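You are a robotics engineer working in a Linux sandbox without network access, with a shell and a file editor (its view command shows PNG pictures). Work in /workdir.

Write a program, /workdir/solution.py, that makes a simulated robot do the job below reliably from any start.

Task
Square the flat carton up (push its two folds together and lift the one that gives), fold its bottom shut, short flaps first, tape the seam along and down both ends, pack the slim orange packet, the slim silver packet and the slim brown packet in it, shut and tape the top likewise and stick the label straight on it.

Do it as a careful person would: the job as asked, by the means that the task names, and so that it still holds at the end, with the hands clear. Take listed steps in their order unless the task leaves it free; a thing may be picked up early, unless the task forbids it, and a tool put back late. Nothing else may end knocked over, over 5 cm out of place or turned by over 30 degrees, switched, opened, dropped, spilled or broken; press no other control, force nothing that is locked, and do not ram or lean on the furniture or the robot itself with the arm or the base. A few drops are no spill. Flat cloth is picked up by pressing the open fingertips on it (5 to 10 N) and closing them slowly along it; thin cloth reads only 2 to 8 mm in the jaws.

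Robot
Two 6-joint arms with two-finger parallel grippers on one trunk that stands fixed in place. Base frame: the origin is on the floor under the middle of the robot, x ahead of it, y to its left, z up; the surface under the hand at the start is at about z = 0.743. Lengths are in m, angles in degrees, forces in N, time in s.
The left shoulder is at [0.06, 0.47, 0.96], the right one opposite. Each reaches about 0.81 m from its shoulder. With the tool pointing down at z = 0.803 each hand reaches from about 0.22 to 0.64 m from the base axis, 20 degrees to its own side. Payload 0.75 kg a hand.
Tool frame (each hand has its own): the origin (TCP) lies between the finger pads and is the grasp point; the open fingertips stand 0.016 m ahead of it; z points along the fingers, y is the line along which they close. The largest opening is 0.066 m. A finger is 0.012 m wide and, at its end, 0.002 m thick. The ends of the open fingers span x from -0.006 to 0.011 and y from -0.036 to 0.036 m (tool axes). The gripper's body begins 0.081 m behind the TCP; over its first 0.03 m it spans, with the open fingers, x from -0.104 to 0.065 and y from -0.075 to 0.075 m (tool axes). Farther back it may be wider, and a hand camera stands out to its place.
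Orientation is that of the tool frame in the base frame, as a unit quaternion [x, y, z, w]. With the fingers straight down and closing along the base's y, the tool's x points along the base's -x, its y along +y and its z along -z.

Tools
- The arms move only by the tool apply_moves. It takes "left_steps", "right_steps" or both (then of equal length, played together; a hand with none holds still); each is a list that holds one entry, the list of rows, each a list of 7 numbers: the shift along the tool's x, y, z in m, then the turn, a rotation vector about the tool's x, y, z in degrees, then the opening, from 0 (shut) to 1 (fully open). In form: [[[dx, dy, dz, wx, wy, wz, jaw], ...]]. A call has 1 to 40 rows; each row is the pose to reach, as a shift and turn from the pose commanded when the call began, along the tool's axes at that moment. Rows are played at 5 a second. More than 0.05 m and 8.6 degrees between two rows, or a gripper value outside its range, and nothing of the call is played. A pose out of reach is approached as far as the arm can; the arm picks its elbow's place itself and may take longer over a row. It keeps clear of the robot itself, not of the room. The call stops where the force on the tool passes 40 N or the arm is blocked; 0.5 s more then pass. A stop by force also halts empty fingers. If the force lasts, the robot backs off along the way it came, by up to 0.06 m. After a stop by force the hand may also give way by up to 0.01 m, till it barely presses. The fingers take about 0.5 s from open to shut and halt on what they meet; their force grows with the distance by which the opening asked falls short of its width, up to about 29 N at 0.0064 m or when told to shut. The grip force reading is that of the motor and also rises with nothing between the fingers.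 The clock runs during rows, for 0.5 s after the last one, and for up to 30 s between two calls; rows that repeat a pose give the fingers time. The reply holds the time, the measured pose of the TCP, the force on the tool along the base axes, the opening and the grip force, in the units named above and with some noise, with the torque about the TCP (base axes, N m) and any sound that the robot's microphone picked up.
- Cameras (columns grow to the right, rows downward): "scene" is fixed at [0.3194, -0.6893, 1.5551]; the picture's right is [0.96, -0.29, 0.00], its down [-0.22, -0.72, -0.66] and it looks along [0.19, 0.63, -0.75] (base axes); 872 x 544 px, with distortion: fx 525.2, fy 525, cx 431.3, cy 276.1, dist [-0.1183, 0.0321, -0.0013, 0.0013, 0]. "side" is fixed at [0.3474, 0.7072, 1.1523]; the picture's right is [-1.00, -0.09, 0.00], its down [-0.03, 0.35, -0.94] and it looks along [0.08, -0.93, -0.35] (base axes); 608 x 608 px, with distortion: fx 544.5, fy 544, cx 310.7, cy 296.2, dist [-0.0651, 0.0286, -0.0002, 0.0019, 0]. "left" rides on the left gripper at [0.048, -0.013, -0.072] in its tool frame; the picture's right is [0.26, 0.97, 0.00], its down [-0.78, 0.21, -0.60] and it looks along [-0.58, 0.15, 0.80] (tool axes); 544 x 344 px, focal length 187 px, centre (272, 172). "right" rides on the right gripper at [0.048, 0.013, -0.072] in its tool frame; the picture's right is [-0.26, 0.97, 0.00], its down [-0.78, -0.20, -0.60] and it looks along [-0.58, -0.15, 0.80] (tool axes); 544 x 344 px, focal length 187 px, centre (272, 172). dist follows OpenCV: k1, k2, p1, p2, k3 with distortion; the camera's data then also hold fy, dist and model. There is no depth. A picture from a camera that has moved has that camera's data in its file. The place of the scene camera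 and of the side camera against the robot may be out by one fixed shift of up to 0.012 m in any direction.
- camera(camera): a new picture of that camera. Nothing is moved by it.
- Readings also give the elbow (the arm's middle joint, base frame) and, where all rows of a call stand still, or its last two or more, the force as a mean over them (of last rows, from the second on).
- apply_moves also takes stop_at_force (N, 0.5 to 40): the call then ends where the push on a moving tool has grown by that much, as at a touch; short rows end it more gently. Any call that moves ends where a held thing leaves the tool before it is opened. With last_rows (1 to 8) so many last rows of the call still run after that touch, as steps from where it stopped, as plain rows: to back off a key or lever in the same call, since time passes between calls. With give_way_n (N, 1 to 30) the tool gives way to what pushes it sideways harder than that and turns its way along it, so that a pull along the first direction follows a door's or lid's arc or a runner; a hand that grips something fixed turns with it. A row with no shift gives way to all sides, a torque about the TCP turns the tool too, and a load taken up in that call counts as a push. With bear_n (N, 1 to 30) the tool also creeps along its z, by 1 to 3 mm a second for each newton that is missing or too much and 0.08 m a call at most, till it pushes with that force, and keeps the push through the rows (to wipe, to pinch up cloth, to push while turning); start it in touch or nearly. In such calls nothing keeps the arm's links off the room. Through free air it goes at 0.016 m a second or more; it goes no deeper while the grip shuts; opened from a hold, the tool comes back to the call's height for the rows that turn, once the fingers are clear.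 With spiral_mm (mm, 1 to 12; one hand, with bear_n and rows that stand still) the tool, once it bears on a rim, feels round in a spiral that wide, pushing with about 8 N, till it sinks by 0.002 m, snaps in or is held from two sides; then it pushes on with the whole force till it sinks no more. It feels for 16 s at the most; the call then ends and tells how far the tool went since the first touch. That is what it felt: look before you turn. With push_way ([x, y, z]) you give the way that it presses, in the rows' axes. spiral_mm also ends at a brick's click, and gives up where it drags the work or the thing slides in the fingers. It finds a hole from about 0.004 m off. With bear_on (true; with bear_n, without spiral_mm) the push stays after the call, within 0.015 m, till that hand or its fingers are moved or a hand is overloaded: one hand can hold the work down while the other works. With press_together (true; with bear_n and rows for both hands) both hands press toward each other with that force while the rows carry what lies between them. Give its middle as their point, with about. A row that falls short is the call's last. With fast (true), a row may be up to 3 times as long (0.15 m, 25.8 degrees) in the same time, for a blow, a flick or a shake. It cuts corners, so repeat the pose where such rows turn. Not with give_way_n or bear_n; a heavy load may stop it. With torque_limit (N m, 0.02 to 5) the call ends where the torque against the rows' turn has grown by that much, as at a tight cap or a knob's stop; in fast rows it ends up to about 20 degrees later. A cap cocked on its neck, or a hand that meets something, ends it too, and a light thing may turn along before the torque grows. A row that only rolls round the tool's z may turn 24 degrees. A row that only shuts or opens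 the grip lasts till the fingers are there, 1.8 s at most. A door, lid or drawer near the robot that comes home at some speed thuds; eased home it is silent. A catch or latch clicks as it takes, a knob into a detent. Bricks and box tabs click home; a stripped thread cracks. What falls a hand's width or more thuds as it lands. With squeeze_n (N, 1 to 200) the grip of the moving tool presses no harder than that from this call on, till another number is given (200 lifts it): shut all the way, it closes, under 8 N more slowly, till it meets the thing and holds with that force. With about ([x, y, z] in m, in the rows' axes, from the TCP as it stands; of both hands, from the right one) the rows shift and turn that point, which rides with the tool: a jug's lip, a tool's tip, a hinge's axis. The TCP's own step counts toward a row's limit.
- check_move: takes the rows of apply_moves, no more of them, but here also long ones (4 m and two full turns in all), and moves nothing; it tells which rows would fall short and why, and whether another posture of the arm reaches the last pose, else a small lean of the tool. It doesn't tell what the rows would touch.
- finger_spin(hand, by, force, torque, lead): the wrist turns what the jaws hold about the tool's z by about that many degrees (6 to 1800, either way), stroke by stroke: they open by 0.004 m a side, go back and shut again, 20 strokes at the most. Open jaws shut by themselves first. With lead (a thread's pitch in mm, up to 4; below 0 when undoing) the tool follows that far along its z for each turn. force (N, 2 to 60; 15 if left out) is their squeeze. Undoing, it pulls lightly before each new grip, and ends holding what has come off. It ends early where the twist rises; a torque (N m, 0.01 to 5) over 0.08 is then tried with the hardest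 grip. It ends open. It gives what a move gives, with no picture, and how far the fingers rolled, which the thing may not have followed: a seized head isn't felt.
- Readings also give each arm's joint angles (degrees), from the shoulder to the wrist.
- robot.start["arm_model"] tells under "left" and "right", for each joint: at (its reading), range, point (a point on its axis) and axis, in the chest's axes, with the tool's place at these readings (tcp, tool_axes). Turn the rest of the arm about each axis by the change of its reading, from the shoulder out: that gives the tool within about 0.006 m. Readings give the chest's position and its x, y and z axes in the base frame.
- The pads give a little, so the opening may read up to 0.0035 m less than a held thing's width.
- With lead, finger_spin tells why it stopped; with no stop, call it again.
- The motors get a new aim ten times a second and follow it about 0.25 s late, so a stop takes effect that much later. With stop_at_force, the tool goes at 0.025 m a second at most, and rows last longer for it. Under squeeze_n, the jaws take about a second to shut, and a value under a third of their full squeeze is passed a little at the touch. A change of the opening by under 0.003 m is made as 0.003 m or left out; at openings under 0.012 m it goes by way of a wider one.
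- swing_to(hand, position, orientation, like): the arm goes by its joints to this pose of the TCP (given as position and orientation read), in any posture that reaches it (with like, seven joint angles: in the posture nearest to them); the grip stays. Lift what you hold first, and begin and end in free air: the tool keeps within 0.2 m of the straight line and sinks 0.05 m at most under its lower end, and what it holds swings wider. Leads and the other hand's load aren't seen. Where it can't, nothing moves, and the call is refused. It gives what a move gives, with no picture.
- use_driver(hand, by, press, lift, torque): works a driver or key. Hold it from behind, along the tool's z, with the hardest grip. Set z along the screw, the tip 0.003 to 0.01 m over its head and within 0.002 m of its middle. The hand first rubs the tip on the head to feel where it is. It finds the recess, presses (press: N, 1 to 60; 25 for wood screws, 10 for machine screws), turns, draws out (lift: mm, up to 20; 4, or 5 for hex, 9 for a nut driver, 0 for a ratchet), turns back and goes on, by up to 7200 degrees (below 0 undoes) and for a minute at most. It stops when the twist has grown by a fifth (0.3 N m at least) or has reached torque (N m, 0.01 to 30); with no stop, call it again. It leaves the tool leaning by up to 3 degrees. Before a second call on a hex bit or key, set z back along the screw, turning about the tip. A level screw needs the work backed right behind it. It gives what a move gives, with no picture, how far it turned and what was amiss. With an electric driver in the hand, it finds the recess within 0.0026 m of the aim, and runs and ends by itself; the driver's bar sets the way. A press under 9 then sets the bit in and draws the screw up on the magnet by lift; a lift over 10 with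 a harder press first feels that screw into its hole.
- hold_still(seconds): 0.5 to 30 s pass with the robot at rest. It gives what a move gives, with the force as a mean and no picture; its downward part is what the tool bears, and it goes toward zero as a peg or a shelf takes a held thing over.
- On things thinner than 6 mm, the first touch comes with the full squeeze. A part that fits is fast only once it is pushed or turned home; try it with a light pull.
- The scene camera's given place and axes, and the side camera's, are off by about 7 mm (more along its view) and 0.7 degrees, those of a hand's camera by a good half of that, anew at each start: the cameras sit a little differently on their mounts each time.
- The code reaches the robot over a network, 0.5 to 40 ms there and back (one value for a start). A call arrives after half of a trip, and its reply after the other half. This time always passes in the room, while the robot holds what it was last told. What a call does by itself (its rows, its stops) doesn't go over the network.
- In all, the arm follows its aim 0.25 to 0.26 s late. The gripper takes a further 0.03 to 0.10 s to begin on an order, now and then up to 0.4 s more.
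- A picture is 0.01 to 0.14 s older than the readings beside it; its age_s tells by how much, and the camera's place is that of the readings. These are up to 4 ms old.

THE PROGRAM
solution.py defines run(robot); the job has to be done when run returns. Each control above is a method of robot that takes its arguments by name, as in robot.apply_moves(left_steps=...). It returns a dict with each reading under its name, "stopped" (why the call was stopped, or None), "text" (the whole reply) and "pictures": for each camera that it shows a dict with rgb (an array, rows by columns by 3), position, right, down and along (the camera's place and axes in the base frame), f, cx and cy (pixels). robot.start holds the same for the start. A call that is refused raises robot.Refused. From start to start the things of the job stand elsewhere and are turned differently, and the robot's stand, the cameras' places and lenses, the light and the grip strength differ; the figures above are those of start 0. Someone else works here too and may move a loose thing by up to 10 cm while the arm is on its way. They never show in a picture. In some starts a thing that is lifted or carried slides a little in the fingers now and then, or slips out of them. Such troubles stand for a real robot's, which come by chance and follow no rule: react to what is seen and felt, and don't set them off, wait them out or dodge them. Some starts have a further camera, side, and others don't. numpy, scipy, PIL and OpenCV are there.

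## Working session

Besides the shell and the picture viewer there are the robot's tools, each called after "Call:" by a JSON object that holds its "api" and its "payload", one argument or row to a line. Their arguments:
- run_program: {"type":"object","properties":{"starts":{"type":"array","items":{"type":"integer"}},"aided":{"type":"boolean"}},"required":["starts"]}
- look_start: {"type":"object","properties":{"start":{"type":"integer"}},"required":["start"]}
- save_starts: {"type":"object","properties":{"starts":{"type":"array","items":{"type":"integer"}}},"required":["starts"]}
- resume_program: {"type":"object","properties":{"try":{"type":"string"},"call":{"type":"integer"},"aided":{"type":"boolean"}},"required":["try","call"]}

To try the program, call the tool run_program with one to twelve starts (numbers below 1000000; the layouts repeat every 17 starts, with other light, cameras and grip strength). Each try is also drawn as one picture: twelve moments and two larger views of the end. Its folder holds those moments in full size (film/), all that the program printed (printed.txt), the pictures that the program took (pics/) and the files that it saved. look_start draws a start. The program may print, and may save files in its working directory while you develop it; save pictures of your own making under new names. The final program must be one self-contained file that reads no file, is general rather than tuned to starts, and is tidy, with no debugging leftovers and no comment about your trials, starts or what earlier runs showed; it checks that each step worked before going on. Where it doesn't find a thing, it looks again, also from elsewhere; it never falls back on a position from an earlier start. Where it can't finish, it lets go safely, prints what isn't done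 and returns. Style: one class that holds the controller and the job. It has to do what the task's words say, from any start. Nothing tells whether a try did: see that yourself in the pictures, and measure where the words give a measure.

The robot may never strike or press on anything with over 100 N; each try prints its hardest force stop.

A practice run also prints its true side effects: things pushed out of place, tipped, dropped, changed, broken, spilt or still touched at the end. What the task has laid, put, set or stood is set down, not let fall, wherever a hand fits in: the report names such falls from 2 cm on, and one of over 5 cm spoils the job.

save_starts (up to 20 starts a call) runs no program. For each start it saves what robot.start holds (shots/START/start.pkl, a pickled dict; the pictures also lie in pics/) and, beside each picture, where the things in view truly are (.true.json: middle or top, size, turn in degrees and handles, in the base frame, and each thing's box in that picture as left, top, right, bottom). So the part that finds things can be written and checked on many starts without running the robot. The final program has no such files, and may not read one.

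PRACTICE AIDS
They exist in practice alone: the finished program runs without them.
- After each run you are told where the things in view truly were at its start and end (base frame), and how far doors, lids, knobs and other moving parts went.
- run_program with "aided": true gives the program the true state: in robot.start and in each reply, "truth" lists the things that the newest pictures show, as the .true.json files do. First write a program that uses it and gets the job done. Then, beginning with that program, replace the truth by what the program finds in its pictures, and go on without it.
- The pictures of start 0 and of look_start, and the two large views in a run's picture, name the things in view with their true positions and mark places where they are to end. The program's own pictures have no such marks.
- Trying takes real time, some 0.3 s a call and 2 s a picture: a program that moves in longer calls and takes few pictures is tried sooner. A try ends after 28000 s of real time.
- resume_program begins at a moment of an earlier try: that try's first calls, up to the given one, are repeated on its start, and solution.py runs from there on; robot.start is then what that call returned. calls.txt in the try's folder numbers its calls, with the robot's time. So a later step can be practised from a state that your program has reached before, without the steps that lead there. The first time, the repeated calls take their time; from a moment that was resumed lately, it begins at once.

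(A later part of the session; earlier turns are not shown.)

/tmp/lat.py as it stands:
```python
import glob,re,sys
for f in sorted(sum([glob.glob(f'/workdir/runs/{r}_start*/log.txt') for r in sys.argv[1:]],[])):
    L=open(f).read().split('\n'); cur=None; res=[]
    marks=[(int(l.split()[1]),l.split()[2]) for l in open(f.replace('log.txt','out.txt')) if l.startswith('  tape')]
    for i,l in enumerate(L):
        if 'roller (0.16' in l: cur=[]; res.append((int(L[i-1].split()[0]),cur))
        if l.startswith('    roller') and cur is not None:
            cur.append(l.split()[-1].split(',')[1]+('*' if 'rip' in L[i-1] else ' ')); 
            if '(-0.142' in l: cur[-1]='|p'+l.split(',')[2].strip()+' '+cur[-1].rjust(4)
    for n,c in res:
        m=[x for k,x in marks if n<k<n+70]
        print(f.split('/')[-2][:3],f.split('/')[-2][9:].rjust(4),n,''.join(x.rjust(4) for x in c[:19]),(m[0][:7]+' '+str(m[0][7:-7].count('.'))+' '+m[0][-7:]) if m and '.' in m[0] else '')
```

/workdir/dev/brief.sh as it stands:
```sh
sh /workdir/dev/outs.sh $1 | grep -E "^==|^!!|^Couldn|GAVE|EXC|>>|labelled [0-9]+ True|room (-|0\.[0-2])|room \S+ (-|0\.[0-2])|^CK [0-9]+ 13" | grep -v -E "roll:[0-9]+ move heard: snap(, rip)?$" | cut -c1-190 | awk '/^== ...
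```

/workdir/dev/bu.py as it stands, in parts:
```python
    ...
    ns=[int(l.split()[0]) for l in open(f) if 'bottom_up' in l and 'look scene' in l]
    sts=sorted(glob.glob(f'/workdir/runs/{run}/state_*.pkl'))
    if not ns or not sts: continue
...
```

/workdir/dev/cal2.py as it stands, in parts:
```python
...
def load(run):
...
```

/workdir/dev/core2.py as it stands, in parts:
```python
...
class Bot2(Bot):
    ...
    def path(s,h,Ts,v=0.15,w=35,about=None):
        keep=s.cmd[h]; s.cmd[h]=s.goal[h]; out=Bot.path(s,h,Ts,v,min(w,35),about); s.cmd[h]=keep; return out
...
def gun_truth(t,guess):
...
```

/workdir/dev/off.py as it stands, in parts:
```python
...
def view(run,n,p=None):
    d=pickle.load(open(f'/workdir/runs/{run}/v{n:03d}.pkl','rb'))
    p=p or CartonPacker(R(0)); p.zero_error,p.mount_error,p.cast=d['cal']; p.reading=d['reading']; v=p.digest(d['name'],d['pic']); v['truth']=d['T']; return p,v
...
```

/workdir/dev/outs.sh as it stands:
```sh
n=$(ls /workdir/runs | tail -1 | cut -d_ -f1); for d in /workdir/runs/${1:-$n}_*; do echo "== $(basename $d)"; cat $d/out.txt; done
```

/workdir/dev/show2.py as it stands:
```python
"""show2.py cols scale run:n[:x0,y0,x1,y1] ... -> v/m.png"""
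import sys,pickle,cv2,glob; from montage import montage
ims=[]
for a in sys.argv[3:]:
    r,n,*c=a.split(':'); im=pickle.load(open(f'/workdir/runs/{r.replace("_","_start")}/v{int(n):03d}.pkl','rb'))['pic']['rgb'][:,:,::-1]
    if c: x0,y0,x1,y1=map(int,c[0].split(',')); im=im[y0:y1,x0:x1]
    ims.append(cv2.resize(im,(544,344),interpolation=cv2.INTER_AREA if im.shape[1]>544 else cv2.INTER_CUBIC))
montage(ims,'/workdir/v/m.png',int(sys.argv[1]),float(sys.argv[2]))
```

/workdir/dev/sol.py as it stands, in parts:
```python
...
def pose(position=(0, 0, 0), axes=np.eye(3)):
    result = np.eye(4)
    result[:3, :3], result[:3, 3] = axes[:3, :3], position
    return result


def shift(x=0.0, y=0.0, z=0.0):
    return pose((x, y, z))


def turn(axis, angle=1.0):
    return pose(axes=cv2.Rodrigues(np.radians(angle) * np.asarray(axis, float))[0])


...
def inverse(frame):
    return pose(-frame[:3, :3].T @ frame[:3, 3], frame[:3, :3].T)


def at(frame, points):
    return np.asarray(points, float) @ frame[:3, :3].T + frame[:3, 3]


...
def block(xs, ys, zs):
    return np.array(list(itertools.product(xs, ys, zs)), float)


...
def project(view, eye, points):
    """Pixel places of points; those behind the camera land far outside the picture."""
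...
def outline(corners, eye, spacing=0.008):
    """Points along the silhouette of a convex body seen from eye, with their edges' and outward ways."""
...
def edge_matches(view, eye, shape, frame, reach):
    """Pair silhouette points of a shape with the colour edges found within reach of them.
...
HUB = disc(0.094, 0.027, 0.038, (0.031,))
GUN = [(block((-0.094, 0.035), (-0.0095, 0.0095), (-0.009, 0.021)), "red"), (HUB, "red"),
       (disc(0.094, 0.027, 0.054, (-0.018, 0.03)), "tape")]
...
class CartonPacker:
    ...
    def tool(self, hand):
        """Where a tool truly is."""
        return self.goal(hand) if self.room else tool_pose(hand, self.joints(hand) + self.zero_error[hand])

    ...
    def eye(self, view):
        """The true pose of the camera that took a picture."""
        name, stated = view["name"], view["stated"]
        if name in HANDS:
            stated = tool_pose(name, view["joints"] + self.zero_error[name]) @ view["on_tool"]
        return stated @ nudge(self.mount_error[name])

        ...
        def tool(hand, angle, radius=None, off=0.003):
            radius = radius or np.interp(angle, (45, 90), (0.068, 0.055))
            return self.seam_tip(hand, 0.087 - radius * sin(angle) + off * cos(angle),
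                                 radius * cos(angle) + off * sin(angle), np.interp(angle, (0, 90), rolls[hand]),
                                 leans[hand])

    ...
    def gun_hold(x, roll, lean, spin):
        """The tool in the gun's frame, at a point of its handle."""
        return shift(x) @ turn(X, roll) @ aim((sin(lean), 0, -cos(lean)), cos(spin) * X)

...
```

Call:
{"api": "run_program", "payload": {
  "starts": [97,87,83,95],
  "aided": true
}}

```text
start 97: the program ran to its end; ended at 1258 s after 766 calls; force stops 0; side effects: none; picture: runs/107_start97/film.png
truly, at the start (base frame, m): flat carton middle [0.34, 0.001, 0.736], turned -61.0 degrees; slim orange packet middle [0.266, 0.249, 0.746], turned -81.0 degrees; flat carton inside top [0.301, -0.021, 0.823], turned -61.0 degrees; slim silver packet middle [0.345, 0.26, 0.746], turned -82.0 degrees; slim brown packet middle [0.44, 0.254, 0.746], turned -91.0 degrees; label middle [0.539, 0.266, 0.81], turned -93.0 degrees; flat carton left wall middle [0.323, 0.032, 0.743], turned to 2.0 degrees (shut 90.0, open 0.0); flat carton left top flap middle [0.401, 0.076, 0.743], turned to 0.0 degrees (shut 90.0, open 0.0); flat carton left bottom flap middle [0.244, -0.012, 0.743], turned to 0.0 degrees (shut 90.0, open 0.0); flat carton front top flap middle [0.422, 0.047, 0.736], turned to 0.0 degrees (shut 90.0, open 0.0); flat carton front bottom flap middle [0.258, -0.045, 0.736], turned to 0.0 degrees (shut 90.0, open 0.0); flat carton back wall middle [0.423, -0.147, 0.746], turned to 178.0 degrees (shut 90.0, open 0.0); flat carton back top flap middle [0.505, -0.101, 0.746], turned to 0.0 degrees (shut 90.0, open 0.0); flat carton back bottom flap middle [0.341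, -0.193, 0.746], turned to 0.0 degrees (shut 90.0, open 0.0); flat carton right wall middle [0.44, -0.178, 0.739], turned to 2.0 degrees (shut 90.0, open 0.0); flat carton right top flap middle [0.518, -0.134, 0.739], turned to -0.0 degrees (shut 90.0, open 0.0)
truly, at the end (base frame, m): flat carton middle [0.438, -0.003, 0.787], turned -24.0 degrees; slim orange packet middle [0.461, -0.047, 0.753], turned 157.0 degrees; flat carton inside top [0.402, -0.082, 0.742], turned -24.0 degrees; slim silver packet middle [0.387, -0.14, 0.753], turned -24.0 degrees; slim brown packet middle [0.434, -0.098, 0.753], turned 156.0 degrees; label middle [0.367, -0.106, 0.84], turned -113.0 degrees; flat carton back top flap middle [0.384, -0.122, 0.838], turned to 90.2 degrees (shut 90.0, open 0.0); flat carton back wall middle [0.367, -0.162, 0.787], turned to 90.2 degrees (shut 90.0, open 0.0); flat carton front top flap middle [0.42, -0.043, 0.838], turned to 90.2 degrees (shut 90.0, open 0.0); flat carton left top flap middle [0.33, -0.05, 0.833], turned to 90.6 degrees (shut 90.0, open 0.0); flat carton right top flap middle [0.474, -0.115, 0.834], turned to 90.0 degrees (shut 90.0, open 0.0); flat carton left wall middle [0.291, -0.033, 0.787], turned to 89.8 degrees (shut 90.0, open 0.0); label feeder middle [0.565, 0.265, 0.772], turned -93.0 degrees; flat carton right wall middle [0.513, -0.133, 0.787], turned to 89.8 degrees (shut 90.0, open 0.0); flat carton back bottom flap middle [0.384, -0.122, 0.736], turned to 90.0 degrees (shut 90.0, open 0.0); flat carton left bottom flap middle [0.33, -0.05, 0.74], turned to 89.7 degrees (shut 90.0, open 0.0)
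truly, parts that move: flat carton left wall turns from 90 (shut) to 0 (open) degrees: 2 at the start, 2 to 135 on the way, 89.8 at the end; flat carton left top flap turns from 90 (shut) to 0 (open) degrees: 0 at the start, 0 to 149.5 on the way, 90.6 at the end; flat carton left bottom flap turns from 90 (shut) to 0 (open) degrees: 0 at the start, 0 to 152.7 on the way, 89.7 at the end; flat carton front top flap turns from 90 (shut) to 0 (open) degrees: 0 at the start, 0 to 90.3 on the way, 90.2 at the end; flat carton front bottom flap turns from 90 (shut) to 0 (open) degrees: 0 at the start, 0 to 90.4 on the way, 90 at the end; flat carton back wall turns from 90 (shut) to 0 (open) degrees: 178 at the start, 45 to 178 on the way, 90.2 at the end; flat carton back top flap turns from 90 (shut) to 0 (open) degrees: 0 at the start, -0.1 to 90.3 on the way, 90.2 at the end; flat carton back bottom flap turns from 90 (shut) to 0 (open) degrees: 0 at the start, -1.3 to 90.4 on the way, 90 at the end

start 87: the program ran to its end; ended at 1509 s after 910 calls; force stops 0; side effects: none; picture: runs/107_start87/film.png
truly, at the start (base frame, m): flat carton middle [0.431, -0.128, 0.735], turned -68.0 degrees; slim orange packet middle [0.387, 0.084, 0.745], turned -22.0 degrees; flat carton inside top [0.39, -0.145, 0.822], turned -68.0 degrees; slim silver packet middle [0.397, 0.247, 0.745], turned 84.0 degrees; slim brown packet middle [0.539, 0.132, 0.745], turned 74.0 degrees; label middle [0.677, 0.175, 0.808], turned -118.0 degrees; flat carton left bottom flap middle [0.335, -0.13, 0.742], turned to 0.0 degrees (shut 90.0, open 0.0); flat carton left top flap middle [0.501, -0.062, 0.742], turned to 0.0 degrees (shut 90.0, open 0.0);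 flat carton front bottom flap middle [0.344, -0.164, 0.735], turned to 0.0 degrees (shut 90.0, open 0.0); flat carton left wall middle [0.418, -0.096, 0.742], turned to 2.0 degrees (shut 90.0, open 0.0); flat carton front top flap middle [0.518, -0.093, 0.735], turned to 0.0 degrees (shut 90.0, open 0.0); label feeder middle [0.7, 0.162, 0.771], turned -118.0 degrees; flat carton back bottom flap middle [0.409, -0.321, 0.745], turned to 0.0 degrees (shut 90.0, open 0.0); flat carton back wall middle [0.496, -0.285, 0.745], turned to 178.0 degrees (shut 90.0, open 0.0); flat carton right bottom flap middle [0.426, -0.352, 0.738], turned to -0.0 degrees (shut 90.0, open 0.0)
truly, at the end (base frame, m): flat carton middle [0.451, -0.005, 0.786], turned -21.0 degrees; label middle [0.382, -0.117, 0.838], turned -111.0 degrees; flat carton back wall middle [0.39, -0.168, 0.786], turned to 90.6 degrees (shut 90.0, open 0.0); flat carton back top flap middle [0.406, -0.128, 0.836], turned to 90.2 degrees (shut 90.0, open 0.0); flat carton front top flap middle [0.435, -0.046, 0.836], turned to 90.2 degrees (shut 90.0, open 0.0); flat carton left top flap middle [0.347, -0.058, 0.832], turned to 90.7 degrees (shut 90.0, open 0.0); flat carton left wall middle [0.307, -0.043, 0.786], turned to 89.4 degrees (shut 90.0, open 0.0); flat carton right top flap middle [0.494, -0.115, 0.832], turned to 89.9 degrees (shut 90.0, open 0.0); flat carton back bottom flap middle [0.406, -0.128, 0.735], turned to 90.0 degrees (shut 90.0, open 0.0); flat carton right wall middle [0.534, -0.13, 0.786], turned to 89.4 degrees (shut 90.0, open 0.0); red tape gun middle [0.566, -0.546, 0.762], turned 15.0 degrees; label feeder middle [0.7, 0.162, 0.771], turned -118.0 degrees
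truly, parts that move: flat carton left bottom flap turns from 90 (shut) to 0 (open) degrees: 0 at the start, 0 to 155 on the way, 90 at the end; flat carton left top flap turns from 90 (shut) to 0 (open) degrees: 0 at the start, 0 to 149.5 on the way, 90.7 at the end; flat carton front bottom flap turns from 90 (shut) to 0 (open) degrees: 0 at the start, 0 to 90.5 on the way, 90.3 at the end; flat carton left wall turns from 90 (shut) to 0 (open) degrees: 2 at the start, 2 to 135 on the way, 89.4 at the end; flat carton front top flap turns from 90 (shut) to 0 (open) degrees: 0 at the start, -0.4 to 90.3 on the way, 90.2 at the end; flat carton back bottom flap turns from 90 (shut) to 0 (open) degrees: 0 at the start, -0.8 to 90.4 on the way, 90 at the end; flat carton back wall turns from 90 (shut) to 0 (open) degrees: 178 at the start, 45 to 178 on the way, 90.6 at the end; flat carton right bottom flap turns from 90 (shut) to 0 (open) degrees: -0 at the start, -0 to 147.9 on the way, 89.9 at the end

start 83: the program ran to its end; ended at 1255 s after 734 calls; force stops 0; side effects: none; picture: runs/107_start83/film.png
truly, at the start (base frame, m): flat carton middle [0.436, -0.034, 0.748], turned -89.0 degrees; slim orange packet middle [0.339, 0.336, 0.757], turned 85.0 degrees; flat carton inside top [0.392, -0.034, 0.834], turned -89.0 degrees; slim silver packet middle [0.407, 0.246, 0.757], turned -99.0 degrees; slim brown packet middle [0.504, 0.266, 0.757], turned -106.0 degrees; label middle [0.631, 0.202, 0.821], turned -108.0 degrees; flat carton left bottom flap middle [0.346, 0.0, 0.755], turned to 0.0 degrees (shut 90.0, open 0.0); flat carton front bottom flap middle [0.343, -0.035, 0.748], turned to 0.0 degrees (shut 90.0,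 open 0.0); flat carton left wall middle [0.436, 0.001, 0.755], turned to 2.0 degrees (shut 90.0, open 0.0); flat carton left top flap middle [0.526, 0.002, 0.755], turned to 0.0 degrees (shut 90.0, open 0.0); flat carton front top flap middle [0.53, -0.033, 0.748], turned to 0.0 degrees (shut 90.0, open 0.0); flat carton back bottom flap middle [0.345, -0.205, 0.758], turned to 0.0 degrees (shut 90.0, open 0.0); flat carton back wall middle [0.438, -0.204, 0.758], turned to 178.0 degrees (shut 90.0, open 0.0); flat carton right bottom flap middle [0.349, -0.24, 0.751], turned to -0.0 degrees (shut 90.0, open 0.0); flat carton right wall middle [0.439, -0.239, 0.751], turned to 2.0 degrees (shut 90.0, open 0.0); flat carton back top flap middle [0.532, -0.203, 0.758], turned to 0.0 degrees (shut 90.0, open 0.0)
truly, at the end (base frame, m): flat carton middle [0.459, -0.006, 0.798], turned -24.0 degrees; slim orange packet middle [0.454, -0.035, 0.765], turned 156.0 degrees; flat carton inside top [0.425, -0.086, 0.754], turned -24.0 degrees; slim silver packet middle [0.394, -0.134, 0.765], turned 154.0 degrees; slim brown packet middle [0.429, -0.088, 0.765], turned -25.0 degrees; label middle [0.389, -0.111, 0.851], turned -113.0 degrees; red tape gun middle [0.454, -0.438, 0.775], turned 25.0 degrees; flat carton back wall middle [0.39, -0.166, 0.798], turned to 90.2 degrees (shut 90.0, open 0.0); flat carton back top flap middle [0.407, -0.126, 0.849], turned to 90.2 degrees (shut 90.0, open 0.0); flat carton left top flap middle [0.353, -0.054, 0.845], turned to 89.9 degrees (shut 90.0, open 0.0); flat carton front top flap middle [0.442, -0.046, 0.849], turned to 90.2 degrees (shut 90.0, open 0.0); flat carton left wall middle [0.313, -0.037, 0.798], turned to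 89.8 degrees (shut 90.0, open 0.0); flat carton right top flap middle [0.497, -0.118, 0.845], turned to 89.9 degrees (shut 90.0, open 0.0); flat carton back bottom flap middle [0.407, -0.126, 0.748], turned to 90.0 degrees (shut 90.0, open 0.0); flat carton left bottom flap middle [0.353, -0.054, 0.751], turned to 89.7 degrees (shut 90.0, open 0.0); flat carton right wall middle [0.536, -0.135, 0.798], turned to 89.8 degrees (shut 90.0, open 0.0)
truly, parts that move: flat carton left bottom flap turns from 90 (shut) to 0 (open) degrees: 0 at the start, 0 to 153.9 on the way, 89.7 at the end; flat carton front bottom flap turns from 90 (shut) to 0 (open) degrees: 0 at the start, -0.7 to 90.5 on the way, 90 at the end; flat carton left wall turns from 90 (shut) to 0 (open) degrees: 2 at the start, 2 to 135 on the way, 89.8 at the end; flat carton left top flap turns from 90 (shut) to 0 (open) degrees: 0 at the start, 0 to 142.6 on the way, 89.9 at the end; flat carton front top flap turns from 90 (shut) to 0 (open) degrees: 0 at the start, -0.6 to 90.3 on the way, 90.2 at the end; flat carton back bottom flap turns from 90 (shut) to 0 (open) degrees: 0 at the start, -1.2 to 90.5 on the way, 90 at the end; flat carton back wall turns from 90 (shut) to 0 (open) degrees: 178 at the start, 45 to 178 on the way, 90.2 at the end; flat carton right bottom flap turns from 90 (shut) to 0 (open) degrees: -0 at the start, -0 to 149.4 on the way, 89.7 at the end

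start 95: the program ran to its end; ended at 1233 s after 740 calls; force stops 0; side effects: none; picture: runs/107_start95/film.png
truly, at the start (base frame, m): flat carton middle [0.363, -0.004, 0.735], turned -82.0 degrees; slim orange packet middle [0.249, 0.307, 0.745], turned 91.0 degrees; flat carton inside top [0.319, -0.01, 0.822], turned -82.0 degrees; slim silver packet middle [0.355, 0.239, 0.745], turned -92.0 degrees; slim brown packet middle [0.442, 0.243, 0.745], turned -85.0 degrees; label middle [0.538, 0.274, 0.809], turned -69.0 degrees; flat carton left bottom flap middle [0.269, 0.018, 0.742], turned to 0.0 degrees (shut 90.0, open 0.0); flat carton front bottom flap middle [0.27, -0.017, 0.735], turned to 0.0 degrees (shut 90.0, open 0.0); flat carton left wall middle [0.358, 0.031, 0.742], turned to 2.0 degrees (shut 90.0, open 0.0); label feeder middle [0.563, 0.283, 0.771], turned -69.0 degrees; flat carton back bottom flap middle [0.294, -0.186, 0.745], turned to 0.0 degrees (shut 90.0, open 0.0); flat carton left top flap middle [0.447, 0.043, 0.742], turned to 0.0 degrees (shut 90.0, open 0.0); flat carton back wall middle [0.387, -0.172, 0.745], turned to 178.0 degrees (shut 90.0, open 0.0); flat carton front top flap middle [0.456, 0.009, 0.735], turned to 0.0 degrees (shut 90.0, open 0.0); flat carton right bottom flap middle [0.303, -0.22, 0.738], turned to -0.0 degrees (shut 90.0, open 0.0); flat carton right wall middle [0.392, -0.207, 0.738], turned to 2.0 degrees (shut 90.0, open 0.0)
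truly, at the end (base frame, m): flat carton middle [0.435, -0.004, 0.786], turned -24.0 degrees; slim orange packet middle [0.461, -0.046, 0.752], turned -24.0 degrees; flat carton inside top [0.4, -0.083, 0.741], turned -24.0 degrees; slim silver packet middle [0.385, -0.14, 0.752], turned -24.0 degrees; slim brown packet middle [0.432, -0.098, 0.752], turned 157.0 degrees; label middle [0.366, -0.108, 0.839], turned -112.0 degrees; red tape gun middle [0.448, -0.406, 0.763], turned 3.0 degrees; flat carton back top flap middle [0.384, -0.124, 0.837], turned to 90.2 degrees (shut 90.0, open 0.0); flat carton back wall middle [0.367, -0.164, 0.786], turned to 90.7 degrees (shut 90.0, open 0.0); flat carton front top flap middle [0.418, -0.043, 0.837], turned to 90.2 degrees (shut 90.0, open 0.0); flat carton left top flap middle [0.329, -0.052, 0.832], turned to 90.5 degrees (shut 90.0, open 0.0); flat carton right top flap middle [0.473, -0.116, 0.833], turned to 90.0 degrees (shut 90.0, open 0.0); flat carton left wall middle [0.29, -0.035, 0.786], turned to 89.3 degrees (shut 90.0, open 0.0); label feeder middle [0.563, 0.283, 0.771], turned -69.0 degrees; flat carton right wall middle [0.513, -0.133, 0.786], turned to 89.3 degrees (shut 90.0, open 0.0); flat carton back bottom flap middle [0.384, -0.124, 0.735], turned to 90.0 degrees (shut 90.0, open 0.0)
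truly, parts that move: flat carton left bottom flap turns from 90 (shut) to 0 (open) degrees: 0 at the start, 0 to 158.8 on the way, 89.7 at the end; flat carton front bottom flap turns from 90 (shut) to 0 (open) degrees: 0 at the start, 0 to 90.4 on the way, 90 at the end; flat carton left wall turns from 90 (shut) to 0 (open) degrees: 2 at the start, 2 to 135 on the way, 89.3 at the end; flat carton back bottom flap turns from 90 (shut) to 0 (open) degrees: 0 at the start, -0.1 to 90.4 on the way, 90 at the end; flat carton left top flap turns from 90 (shut) to 0 (open) degrees: 0 at the start, 0 to 149.2 on the way, 90.5 at the end; flat carton back wall turns from 90 (shut) to 0 (open) degrees: 178 at the start, 45 to 178 on the way, 90.7 at the end; flat carton front top flap turns from 90 (shut) to 0 (open) degrees: 0 at the start, -0.4 to 90.3 on the way, 90.2 at the end; flat carton right bottom flap turns from 90 (shut) to 0 (open) degrees: -0 at the start, -0 to 145 on the way, 89.9 at the end
```

```bash
cd /workdir/dev; ./py /tmp/lat.py 107; sh brief.sh 107; grep -h "hold\|tape_seam" /workdir/runs/107_start{97,87,83}/out.txt
```

```text
107   83 219  -6  -1  -0   4*  2   4   3   1* -2* -1*  0*  3   2 |p12   3   4*  4*  3*  3   2  
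107   83 587  -3  -2  -2   1* -0   3   0  -4* -4* -7* -8* -5  -1 |p20  -3  -3  -4* -4* -6* -8* 
107   87 228  -6  -8  -8* -7* -7  -9  -7  -6  -4* -0* -4   3   2 |p12  -1   1   2*  1   0*  1  
107   87 639  -4  -4* -3* -3* -1  -2  -3  -5* -4  -9*-11  -2  -4 |p24  -8 -10  -9 -10* -8  -9* ####### 3 #######
107   87 764  -1  -5  -4* -4* -3  -5  -3  -6* -7* -6* -9  -1   1 |p24 -10 -10*-10 -12*-12 -11* 
107   95 222  -1   1   2   5*  4   2   3   3*  2* -1*  1*  1   1 |p12   5   3   3*  6   5*  4  
107   95 596  -1   2  -0*  2*  2   3   3  -0* -2* -3* -5* -2  -2 |p24  -1  -2   0* -0   1*  1* 
107   97 219   4   1  -1   3*  5   3   5   6*  4* -0* -0*  1   4 |p12   7   8*  6*  4   3*  6  
107   97 623   4   1   1* -0*  2  -0   0  -0* -0* -6* -6* -3  -3 |p24   3   1   0*  1   1*  1* 
== 107_start83
CK 643 13:seal t 1101.0 c 0.463,-0.003,0.798 y-24 t90 w90 b90,90,90,90 t90,90,90,90
  labelled 734 True score 0.72 true -21,-38,52 1
== 107_start87
  > pack orange 1 [(0.03, 0, 28), (0, 0, 20)] l@1343 obst room -0.2 1.0
  > pack brown 0 [(0.03, 190, 28), (0, 0, 20)] l@1345 obst room 0.2 1.0
   >> 657 roll:1266 move heard: snap, rip, rip, rip
!! 695 ['seal:1519'] c 0.459,0.000,0.786 y-23 t90 w89 b90,90,90,90 t91,90,90,90
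Couldn't shut and tape the top: the tape has a gap
   >> 794 roll:1266 move heard: snap, rip, snap, rip
CK 820 13:seal t 1360.5 c 0.460,-0.001,0.786 y-23 t90 w89 b90,90,90,90 t91,90,90,90
  labelled 910 True score 0.62 true -24,-43,52 0
== 107_start95
CK 653 13:seal t 1098.0 c 0.442,0.000,0.786 y-24 t90 w89 b90,90,90,90 t91,90,90,90
  labelled 740 True score 0.87 true -21,-37,53 2
== 107_start97
   >> 364 pack:1345 move stopped in row 5 (left hand): the force on the tool changed by as much as was asked; the commanded pose now lies on the row's line, as far along as the tool got
!! 364 ['pack_packet:1546', 'pack:1345', 'move:509'] c 0.442,0.002,0.787 y-24 t90 w90 b90,90,90,90 t-0,0,1,0
Couldn't pack the orange packet: stopped in row 5 (left hand): the force on the tool changed by as much as was asked; the commanded pose now lies on the row's line, as far along as the tool 
  > pack orange 1 [(0.03, 190, 28), (0, 0, 20)] l@1345 obst room -0.2 1.0
  > pack orange 1 [(0.03, 190, 28), (0, 0, 20)] l@1345 obst room -0.2 1.0
CK 679 13:seal t 1123.1 c 0.444,0.001,0.787 y-25 t90 w90 b90,90,90,90 t91,90,90,90
  labelled 766 True score 0.84 true -23,-36,53 1
  hold 216 -3,-0,-2 sag 50 roller err 0,0,-2 rot 1.1,0.1,-0.2 n 123
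  > tape_seam [12, 12] room 1.0 1.0
  hold 222 -3,1,-1 sag 50 roller err 3,3,-0 rot 0.1,0.0,0.4 n 119
  hold 231 -5,1,-2 sag 50 roller err 2,2,2 rot -0.9,-0.2,0.5 n 101
  hold 243 -4,1,-1 sag 49 roller err 3,-1,3 rot -0.4,-1.3,-0.2 n 64
  hold 620 -2,-0,-1 sag 48 roller err -1,-1,0 rot -0.2,-1.0,-0.5 n 120
  > tape_seam [12, 24] room 1.0 1.0
  hold 626 -4,1,-2 sag 50 roller err 3,3,2 rot -1.6,-0.2,0.3 n 111
  hold 635 -4,1,-3 sag 50 roller err 2,0,1 rot -1.2,0.2,-0.1 n 88
  hold 647 -3,1,-2 sag 48 roller err 1,-1,5 rot -0.1,-1.9,-0.4 n 57
  hold 225 1,1,-3 sag 53 roller err -3,-2,-2 rot -1.2,1.2,-0.6 n 68
  > tape_seam [12, 12] room 1.0 1.0
  hold 231 -8,1,2 sag 53 roller err 9,8,-2 rot -2.6,0.6,2.3 n 136
  hold 240 -12,0,2 sag 52 roller err 11,9,-3 rot -2.1,0.3,2.5 n 110
  hold 252 -13,-0,3 sag 52 roller err 9,6,-7 rot -0.8,0.9,2.1 n 103
  hold 636 1,1,-3 sag 52 roller err -3,-3,1 rot -0.8,0.4,-0.8 n 69
  > tape_seam [12, 24] room 1.0 1.0
  hold 642 -7,-0,0 sag 51 roller err 7,3,-2 rot -0.0,0.0,0.9 n 131
  hold 651 -12,-0,2 sag 51 roller err 10,7,1 rot -4.7,-0.2,1.7 n 109
  hold 663 -12,0,2 sag 52 roller err 9,7,-6 rot 0.0,0.5,2.5 n 109
  hold 761 2,2,-4 sag 53 roller err -4,-3,-3 rot 0.4,1.3,-0.7 n 74
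  > tape_seam [12, 24] room 1.0 1.0
  hold 767 -6,-1,0 sag 51 roller err 7,5,-0 rot -1.8,-0.2,1.3 n 123
  hold 776 -12,-1,3 sag 50 roller err 9,6,-0 rot -2.2,-0.8,1.2 n 113
  hold 788 -10,-1,0 sag 53 roller err 8,5,-10 rot 0.5,1.9,2.0 n 117
  hold 216 -6,-0,1 sag 51 roller err 7,3,0 rot -1.0,-0.8,2.2 n 100
  > tape_seam [12, 12] room 1.0 1.0
  hold 222 -3,0,-0 sag 50 roller err 1,0,-3 rot 2.4,-0.3,-0.3 n 134
  hold 231 -5,1,0 sag 51 roller err 2,0,-2 rot 0.2,0.2,-0.3 n 111
  hold 243 -5,0,-0 sag 51 roller err 2,2,4 rot -0.8,0.5,0.3 n 99
  hold 584 -6,-0,2 sag 51 roller err 6,1,-3 rot 0.6,-0.1,1.5 n 100
  > tape_seam [12, 20] room 1.0 1.0
  hold 590 -3,-0,0 sag 51 roller err 1,1,-1 rot 0.6,-0.1,0.0 n 131
  hold 599 -6,-0,1 sag 52 roller err 1,0,-2 rot 0.6,0.3,-0.3 n 115
  hold 611 -4,-0,1 sag 52 roller err -0,-1,2 rot -1.1,0.9,-0.6 n 108
```

```bash
cd /workdir/dev; grep -h "adjust\|  box\|  gun\|lying" /workdir/runs/107_start87/out.txt | cut -c1-130 | head -24; sed -n 610,745p sol.py; ./py show2.py 3 0.9 107_87:649 107_87:650 107_87:651 107_87:661 107_87:662 107_87:663
```

```text
  adjust 0.92 err 5,-3,1 0.2 0.1,-0.2,0.6,0.2,-2.9,0.6 0.5,0.2,-0.3,-2.0,-0.7,-0.2
  lying 94 err 8,-1,1 0.2 skew 2 score 0.45
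  lying 111 err 3,3,1 1.0 skew 26 score 0.56
  lying 115 err 6,5,1 0.6 skew 26 score 0.41
  lying 130 err 6,-2,1 -0.5 skew 86 score 0.70
  lying 134 err 5,-2,1 -0.2 skew 86 score 0.68
  gun 155 moved 200 err -1,1 -0.2 score 0.63,0.26,0.21,0.22 267 tilt 0
  gun 158 moved 0 err -1,1 -0.1 score 0.64 108 tilt 0
  box 173 moved 1 err -2,4 -4.3 score 0.68 at 0.428,-0.095 -30
  box 177 moved 3 err -1,1 -3.0 score 0.56 at 0.429,-0.098 -29
  box 192 moved 2 err 1,1 -1.8 score 0.39 at 0.427,-0.098 -29
  box 196 moved 1 err 1,-0 -1.0 score 0.36 at 0.427,-0.098 -28
  box 212 moved 2 err -0,1 -2.4 score 0.65 at 0.429,-0.098 -30
  gun 215 moved 2 err -0,2 -1.0 score 0.50 91 tilt 0
  box 274 moved 0 err -1,2 -2.6 score 0.77 at 0.429,-0.099 -31
  gun 295 moved 109 err -0,2 -0.3 score 0.92,0.29,0.16,0.21 314 tilt 0
  gun 298 moved 0 err -0,2 -0.3 score 0.80 129 tilt 0
  box 312 moved 0 err -0,2 -2.3 score 0.77 at 0.429,-0.099 -30
  box 319 moved 3 err 2,-1 -0.8 score 0.75 at 0.431,-0.101 -29
  box 335 moved 1 err 1,-1 0.9 score 0.65 at 0.426,-0.181 -3
  box 343 moved 0 err 1,-1 0.7 score 0.65 at 0.426,-0.181 -3
  box 347 moved 1 err 2,-2 0.9 score 0.71 at 0.427,-0.182 -3
  box 357 moved 2 err 1,-1 -0.8 score 0.65 at 0.424,-0.080 -25
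  box 371 moved 3 err 3,-3 0.3 score 0.76 at 0.426,-0.082 -24
    # ------------------------------------------------------------ seeing

    def look(self, *names):
        return [self.digest(name, self.call("camera", camera=name)["pictures"][name]) for name in names]

    def look_from(self, hand, place, point):
        """Take a hand to a place, in the posture that suits it best, for a picture of a point."""
        def ease(tool):
            joints = arm_joints(hand, tool)
            return -99 if joints is None else (min(self.room_at(hand, joints), 1)
                                               - np.abs(joints - self.target[hand]).max() / 400)

        self.jaw[hand] = 1.0
        self.travel(**{hand: max((pose(place, aim(point - place, (1, 2, 0)) @ turn(Z, roll) @ turn(Y, 5))
                                  for roll in range(0, 360, 20)), key=ease)})
        self.wait(0.5)
        return self.look(hand)

    def view_table(self, hand):
        """Pictures of a hand's own part of the table."""
        aside, views = (0, 0.07, -0.05)[self.tries % 3] * SIDE[hand], []
        for x, y, ahead in LOOKOUTS[hand]:
            place = np.array([x, y + aside, self.table + 0.3])
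            views += self.look_from(hand, place, (x + ahead, y - 0.03, self.table))
        return views + self.look("scene")

    def eye(self, view):
        """The true pose of the camera that took a picture."""
        name, stated = view["name"], view["stated"]
        if name in HANDS:
            stated = tool_pose(name, view["joints"] + self.zero_error[name]) @ view["on_tool"]
        return stated @ nudge(self.mount_error[name])

    def digest(self, name, picture):
        """Turn a picture into a view: lens, place, smoothed colours, tints, and where the robot is in it."""
        rgb = cv2.GaussianBlur(picture["rgb"].astype(np.float32), (0, 0), 0.7)
        axes = Rotation.from_matrix(np.stack([picture[key] for key in ("right", "down", "along")], axis=1))
        view = {"name": name, "rgb": rgb, "stated": pose(picture["position"], axes.as_matrix()),
                "focus": np.array([picture["f"], picture.get("fy", picture["f"])]),
                "centre": np.array([picture["cx"], picture["cy"]]),
                "dist": np.array(picture.get("dist", np.zeros(5)), float),
                "tint": -np.diff(np.log(rgb + 8), axis=2) - self.cast[name]}
        if name in HANDS:
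            view["joints"] = self.joints(name)
            view["on_tool"] = inverse(tool_pose(name, view["joints"])) @ view["stated"]
        rows, columns = rgb.shape[:2]
        grid = (np.mgrid[2:columns:4, 2:rows:4].T - view["centre"]) / view["focus"]
        straight = cv2.undistortPoints(grid.reshape(-1, 1, 2), np.eye(3), view["dist"]).reshape(grid.shape)
        rays = unit(np.dstack([straight, np.ones(grid.shape[:2])]))
        balls = np.vstack([arm_balls(hand, self.joints(hand) + self.zero_error[hand], self.width(hand))
                           for hand in HANDS])
        centres = at(inverse(self.eye(view)), balls[:, :3])
        covered = (rays @ centres.T > np.sqrt(np.abs(np.sum(centres**2, axis=1) - balls[:, 3]**2))).any(axis=2)
        grey = (np.abs(view["tint"]).max(axis=2) < 0.2) & (rgb[..., 1] < 115)
        view["robot"] = grey & (cv2.resize(covered.astype(np.uint8), (columns, rows)) > 0)
        ground = project(view, self.eye(view), TABLE_TOP[None])
        tints, lights = sample(view["tint"], ground).sum(axis=2), sample(rgb, ground)[..., 0]
        bare = (np.abs(tints) < 0.06) & (lights > 90)
        view["table tint"], view["table light"] = np.median([0, *tints[bare]]), np.median([150, *lights[bare]])
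        return view

    def balance(self, views, flat):
        """Learn a camera's colour cast from the flat carton in its pictures, and take it out of them."""
        middle = at(flat, [block(np.linspace(-0.09, 0.26, 12), np.linspace(-0.1, 0.1, 8), (0.01,))])
        tints = np.vstack([sample(view["tint"], project(view, self.eye(view), middle))[0] for view in views])
        cast = np.median([BOARD_TINT, *tints[tints.sum(axis=1) > 0.22]], axis=0) - BOARD_TINT
        self.cast[views[0]["name"]] += cast
        for view in views:
            view["tint"] -= cast

    def overlook(self, corners, views, colour):
        """Take a known body out of the search for a colour."""
        for view in views:
            pixels = project(view, self.eye(view), corners)
            if np.abs(pixels).max() < 5000:
                cv2.fillConvexPoly(colour_map(view, colour), cv2.convexHull(pixels.astype(np.int32)), -0.4)

    def search(self, shape, frame, views, xs, ys, yaws, margin=0.012):
        """Try a shape at level shifts and turns from a frame; give the best place and its score, up to 1."""
        shifts = block(xs, ys, (0,))
        best = (-1.0, frame)
        for yaw in yaws:
            turned = pose(frame[:3, 3], turn(Z, yaw) @ frame)
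            scores = np.mean([likeness(view, self.eye(view), shape, turned, shifts, margin) for view in views], axis=0)
            if scores.max() > best[0]:
                best = (scores.max(), pose(shifts[scores.argmax()]) @ turned)
        return best[1], best[0]

    def pinpoint(self, shape, frame, views, reach, yaws):
        """Search for a small thing within reach of a frame and fit it to its edges."""
        shifts = np.arange(-reach, reach, 0.006)
        frame, score = self.search(shape, frame, views, shifts, shifts, yaws, 0.006)
        return self.fit(shape, frame, views, ON_THE_LEVEL, (0.01, 0.005, 0.003))[0], score

    def fit(self, shape, frame, views, spread, reaches=(0.02, 0.01, 0.005)):
        """Refine a shape's pose on its edges; spread is its doubt in mm and degrees along its own axes.

        Gives the pose and the number of edge points that agree with it.
        """
        eyes, change, spread = [self.eye(view) for view in views], np.zeros(6), np.array(spread, float)
        for reach in reaches:
            matches = [edge_matches(view, eye, shape, frame @ nudge(change * spread), reach)
                       for view, eye in zip(views, eyes)]

            def residuals(trial):
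                moved = frame @ nudge(trial * spread)
                return np.hstack([misfit(view, eye, moved, match) for view, eye, match in zip(views, eyes, matches)]
                                 + [trial / 2] * 16)

            change = least_squares(residuals, change, loss="cauchy", f_scale=200 * reach, max_nfev=15).x
        return frame @ nudge(change * spread), int(np.sum(np.abs(residuals(change)[:-96]) < 2))

    def adjust(self, flat, views):
        """Fit the errors of the arms and cameras, and the flat carton's pose, to pictures of that carton."""
        moved = np.zeros(6)
        unknowns = [(moved, (30, 30, 30, 0, 0, 10))]
        unknowns += [(self.zero_error[hand], (1.5, 1, 1, 4, 3, 4)) for hand in HANDS]
        unknowns += [(error, (4, 4, 6, 0.4, 0.4, 0.4) if name in HANDS else (9, 9, 12, 0.7, 0.7, 0.7))
                     for name, error in self.mount_error.items()]
        ends = np.cumsum([len(spread) for _, spread in unknowns])

        def residuals(trial):
            for (values, spread), part in zip(unknowns, np.split(trial, ends[:-1])):
                values[:] = part * spread
            return np.hstack([misfit(view, self.eye(view), flat @ nudge(moved), match)
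                              for view, match in zip(views, matches)] + [trial / 4] * 36)

        solution = np.zeros(ends[-1])
        for reach in (0.06, 0.04, 0.02, 0.01, 0.004):
            matches = [edge_matches(view, self.eye(view), FLAT_FLAPS, flat @ nudge(moved), reach) for view in views]
            solution = least_squares(residuals, solution, loss="cauchy", f_scale=150 * reach, max_nfev=12).x
            left_over = np.abs(residuals(solution)[:-36 * ends[-1]])
        return flat @ nudge(moved), np.mean(left_over < 1)

    # ------------------------------------------------------------ the flat carton
```

View /workdir/v/m.png

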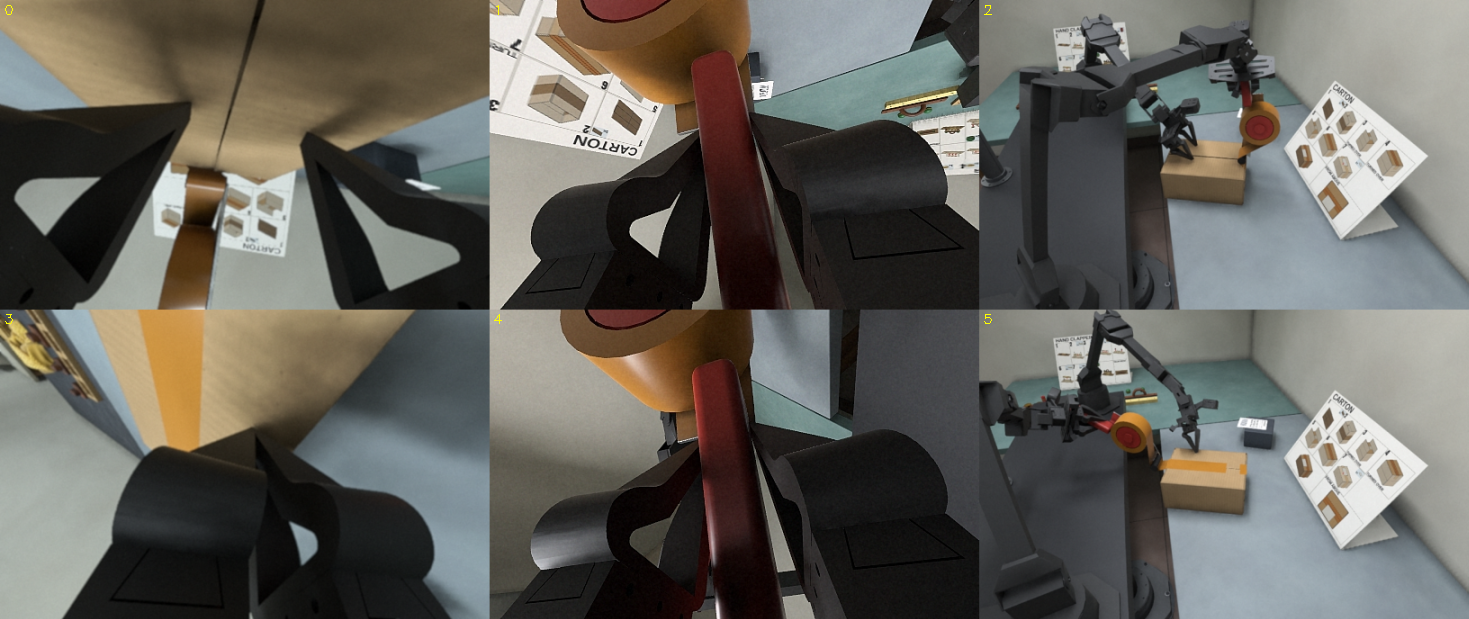

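```bash
cd /workdir/dev; cat off.py
```

```text
"""offline helpers for sol.py on old (core2) pictures"""
import sys,glob,json,pickle,time; sys.path.insert(0,'/workdir/dev')
import tools; from fit_cam import flat_truth; from montage import montage
from sol import *
np.set_printoptions(precision=3,suppress=True,linewidth=200)
class R:
    def __init__(s,n): s.start=pickle.load(open(f'/workdir/shots/{n}/start.pkl','rb'))
def truth(n):
    T={}
    for f in glob.glob(f'/workdir/shots/{n}/pics/*.true.json'):
        for t in json.load(open(f))['things']: T[t['name']]=t
    return T
def oldview(p,f):
    c=tools.load(f); p.reading={**{h+'_joint angles':np.insert(c['q'][h],2,0) for h in HANDS},**{h+'_gripper_width':c['width'][h] for h in HANDS}}
    v=p.digest(f.split('/')[-1].split('_')[1],c); v['truth']=c['truth']; return v
def draw(p,v,things,reach=.005,mask=True):
    im=v['rgb'][:,:,::-1].astype(np.uint8).copy(); e=p.eye(v)
    if mask: im[v['robot']]=im[v['robot']]//2+np.uint8([60,0,40])
    for shape,F in things:
        for c,_ in shape:
            for u in project(v,e,at(F,outline(c,at(inverse(F),e[:3,3]),.004)[0])):
                if abs(u).max()<1e4: cv2.circle(im,tuple(u.astype(int)),0,(255,0,0),-1)
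        for u in edge_matches(v,e,shape,F,reach)[1] if reach>1e-4 else []: cv2.circle(im,tuple(u.astype(int)),1,(0,255,0),-1)
    return im
def view(run,n,p=None):
    d=pickle.load(open(f'/workdir/runs/{run}/v{n:03d}.pkl','rb'))
    p=p or CartonPacker(R(0)); p.zero_error,p.mount_error,p.cast=d['cal']; p.reading=d['reading']; v=p.digest(d['name'],d['pic']); v['truth']=d['T']; return p,v
heading=lambda F:np.degrees(np.arctan2(F[1,0],F[0,0]))
def uviews(run,names,calrun,widths=(.066,.066)):
    """views of an unaided run's pictures, with the calibration of an aided run of the same start"""
    fs=sorted(glob.glob(f'/workdir/runs/{calrun}/v*.pkl'))[::-1]; on={}
    for f in fs:
        p,v=view(calrun,int(f[-7:-4]))
        if v['name'] in HANDS: on.setdefault(v['name'],v['on_tool'])
        if len(on)==2: break
    pics={}; p.reading=dict(p.reading)
    for n in names:
        c=json.load(open(f'/workdir/runs/{run}/pics/{n}.json')); c['rgb']=cv2.imread(f'/workdir/runs/{run}/pics/{n}.png')[:,:,::-1]; pics[n]=c
    def setq(n):
        h=n.split('_')[1]; c=pics[n]
        if h in HANDS:
            T=pose(c['position'],Rotation.from_matrix(np.stack([c[k] for k in('right','down','along')],1)).as_matrix())
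            p.reading[h+'_joint angles']=np.insert(arm_joints(h,T@inverse(on[h])),2,0); p.reading[h+'_gripper_width']=widths[HANDS.index(h)]
    for n in names: setq(n)
    return p,[(setq(n),p.digest(n.split('_')[1],pics[n]))[1] for n in names]
```

```bash
cd /workdir/dev; cat > /tmp/ov.py <<'EOF'
import sys; sys.path.insert(0,'/workdir/dev')
from off import *
from core2 import gun_truth
run=sys.argv[1]
st=pickle.load(open(sorted(glob.glob(f'/workdir/runs/{run}/state_*.pkl'))[0],'rb')); off=st['offset']; print(off,st['mount_error'])
ims=[]
for n in map(int,sys.argv[2:]):
    p,v=view(run,n); T=v['truth']
    G=pose(off)@gun_truth(T['red tape gun'],p.tool('right')@inverse(p.gun_hold(0,0,50,0)))@shift(-.058,-.018,.023)
    t=T['flat carton']; B=min([pose(off)@pose(t['centre'],turn(Z,t['yaw']))@shift(0,k*.0865) for k in(-1,1)],key=lambda B:abs(B[1,3]+.08))
    e=p.eye(v); c=project(v,e,at(G,HUB.mean(0))).astype(int); k=4
    im=v['rgb'][:,:,::-1].astype(np.uint8); x0,y0=max(c[0]-85,0),max(c[1]-70,0); im=cv2.resize(im[y0:y0+170,x0:x0+170],None,fx=k,fy=k,interpolation=cv2.INTER_CUBIC)
    for shape,F in((GUN,G),([(block((-.123,.123),(-.088,.088),(-.053,.053)),'')],B)):
        for cc,_ in shape:
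            for u in project(v,e,at(F,outline(cc,at(inverse(F),e[:3,3]),.004)[0])): cv2.circle(im,tuple(((u-(x0,y0)+.5)*k).astype(int)),1,(255,0,0),-1)
    for u in edge_matches(v,e,GUN,G,.012)[1]: cv2.circle(im,tuple(((u-(x0,y0)+.5)*k).astype(int)),2,(0,255,0),-1)
    ims.append(im)
cv2.imwrite('/workdir/v/m.png',np.hstack(ims))
EOF
./py /tmp/ov.py 107_start87 651 663
```

```text
[ 0.005 -0.003  0.001] {'left': array([-2.187,  0.957,  5.073,  0.132,  0.144,  0.131]), 'right': array([ 0.86 ,  2.36 , -0.857, -0.087, -0.043, -0.051]), 'scene': array([19.792,  0.738, 29.564,  0.323, -0.586,  0.736]), 'side': array([-7.875,  3.293, 10.441,  0.207, -0.19 ,  0.412])}
```

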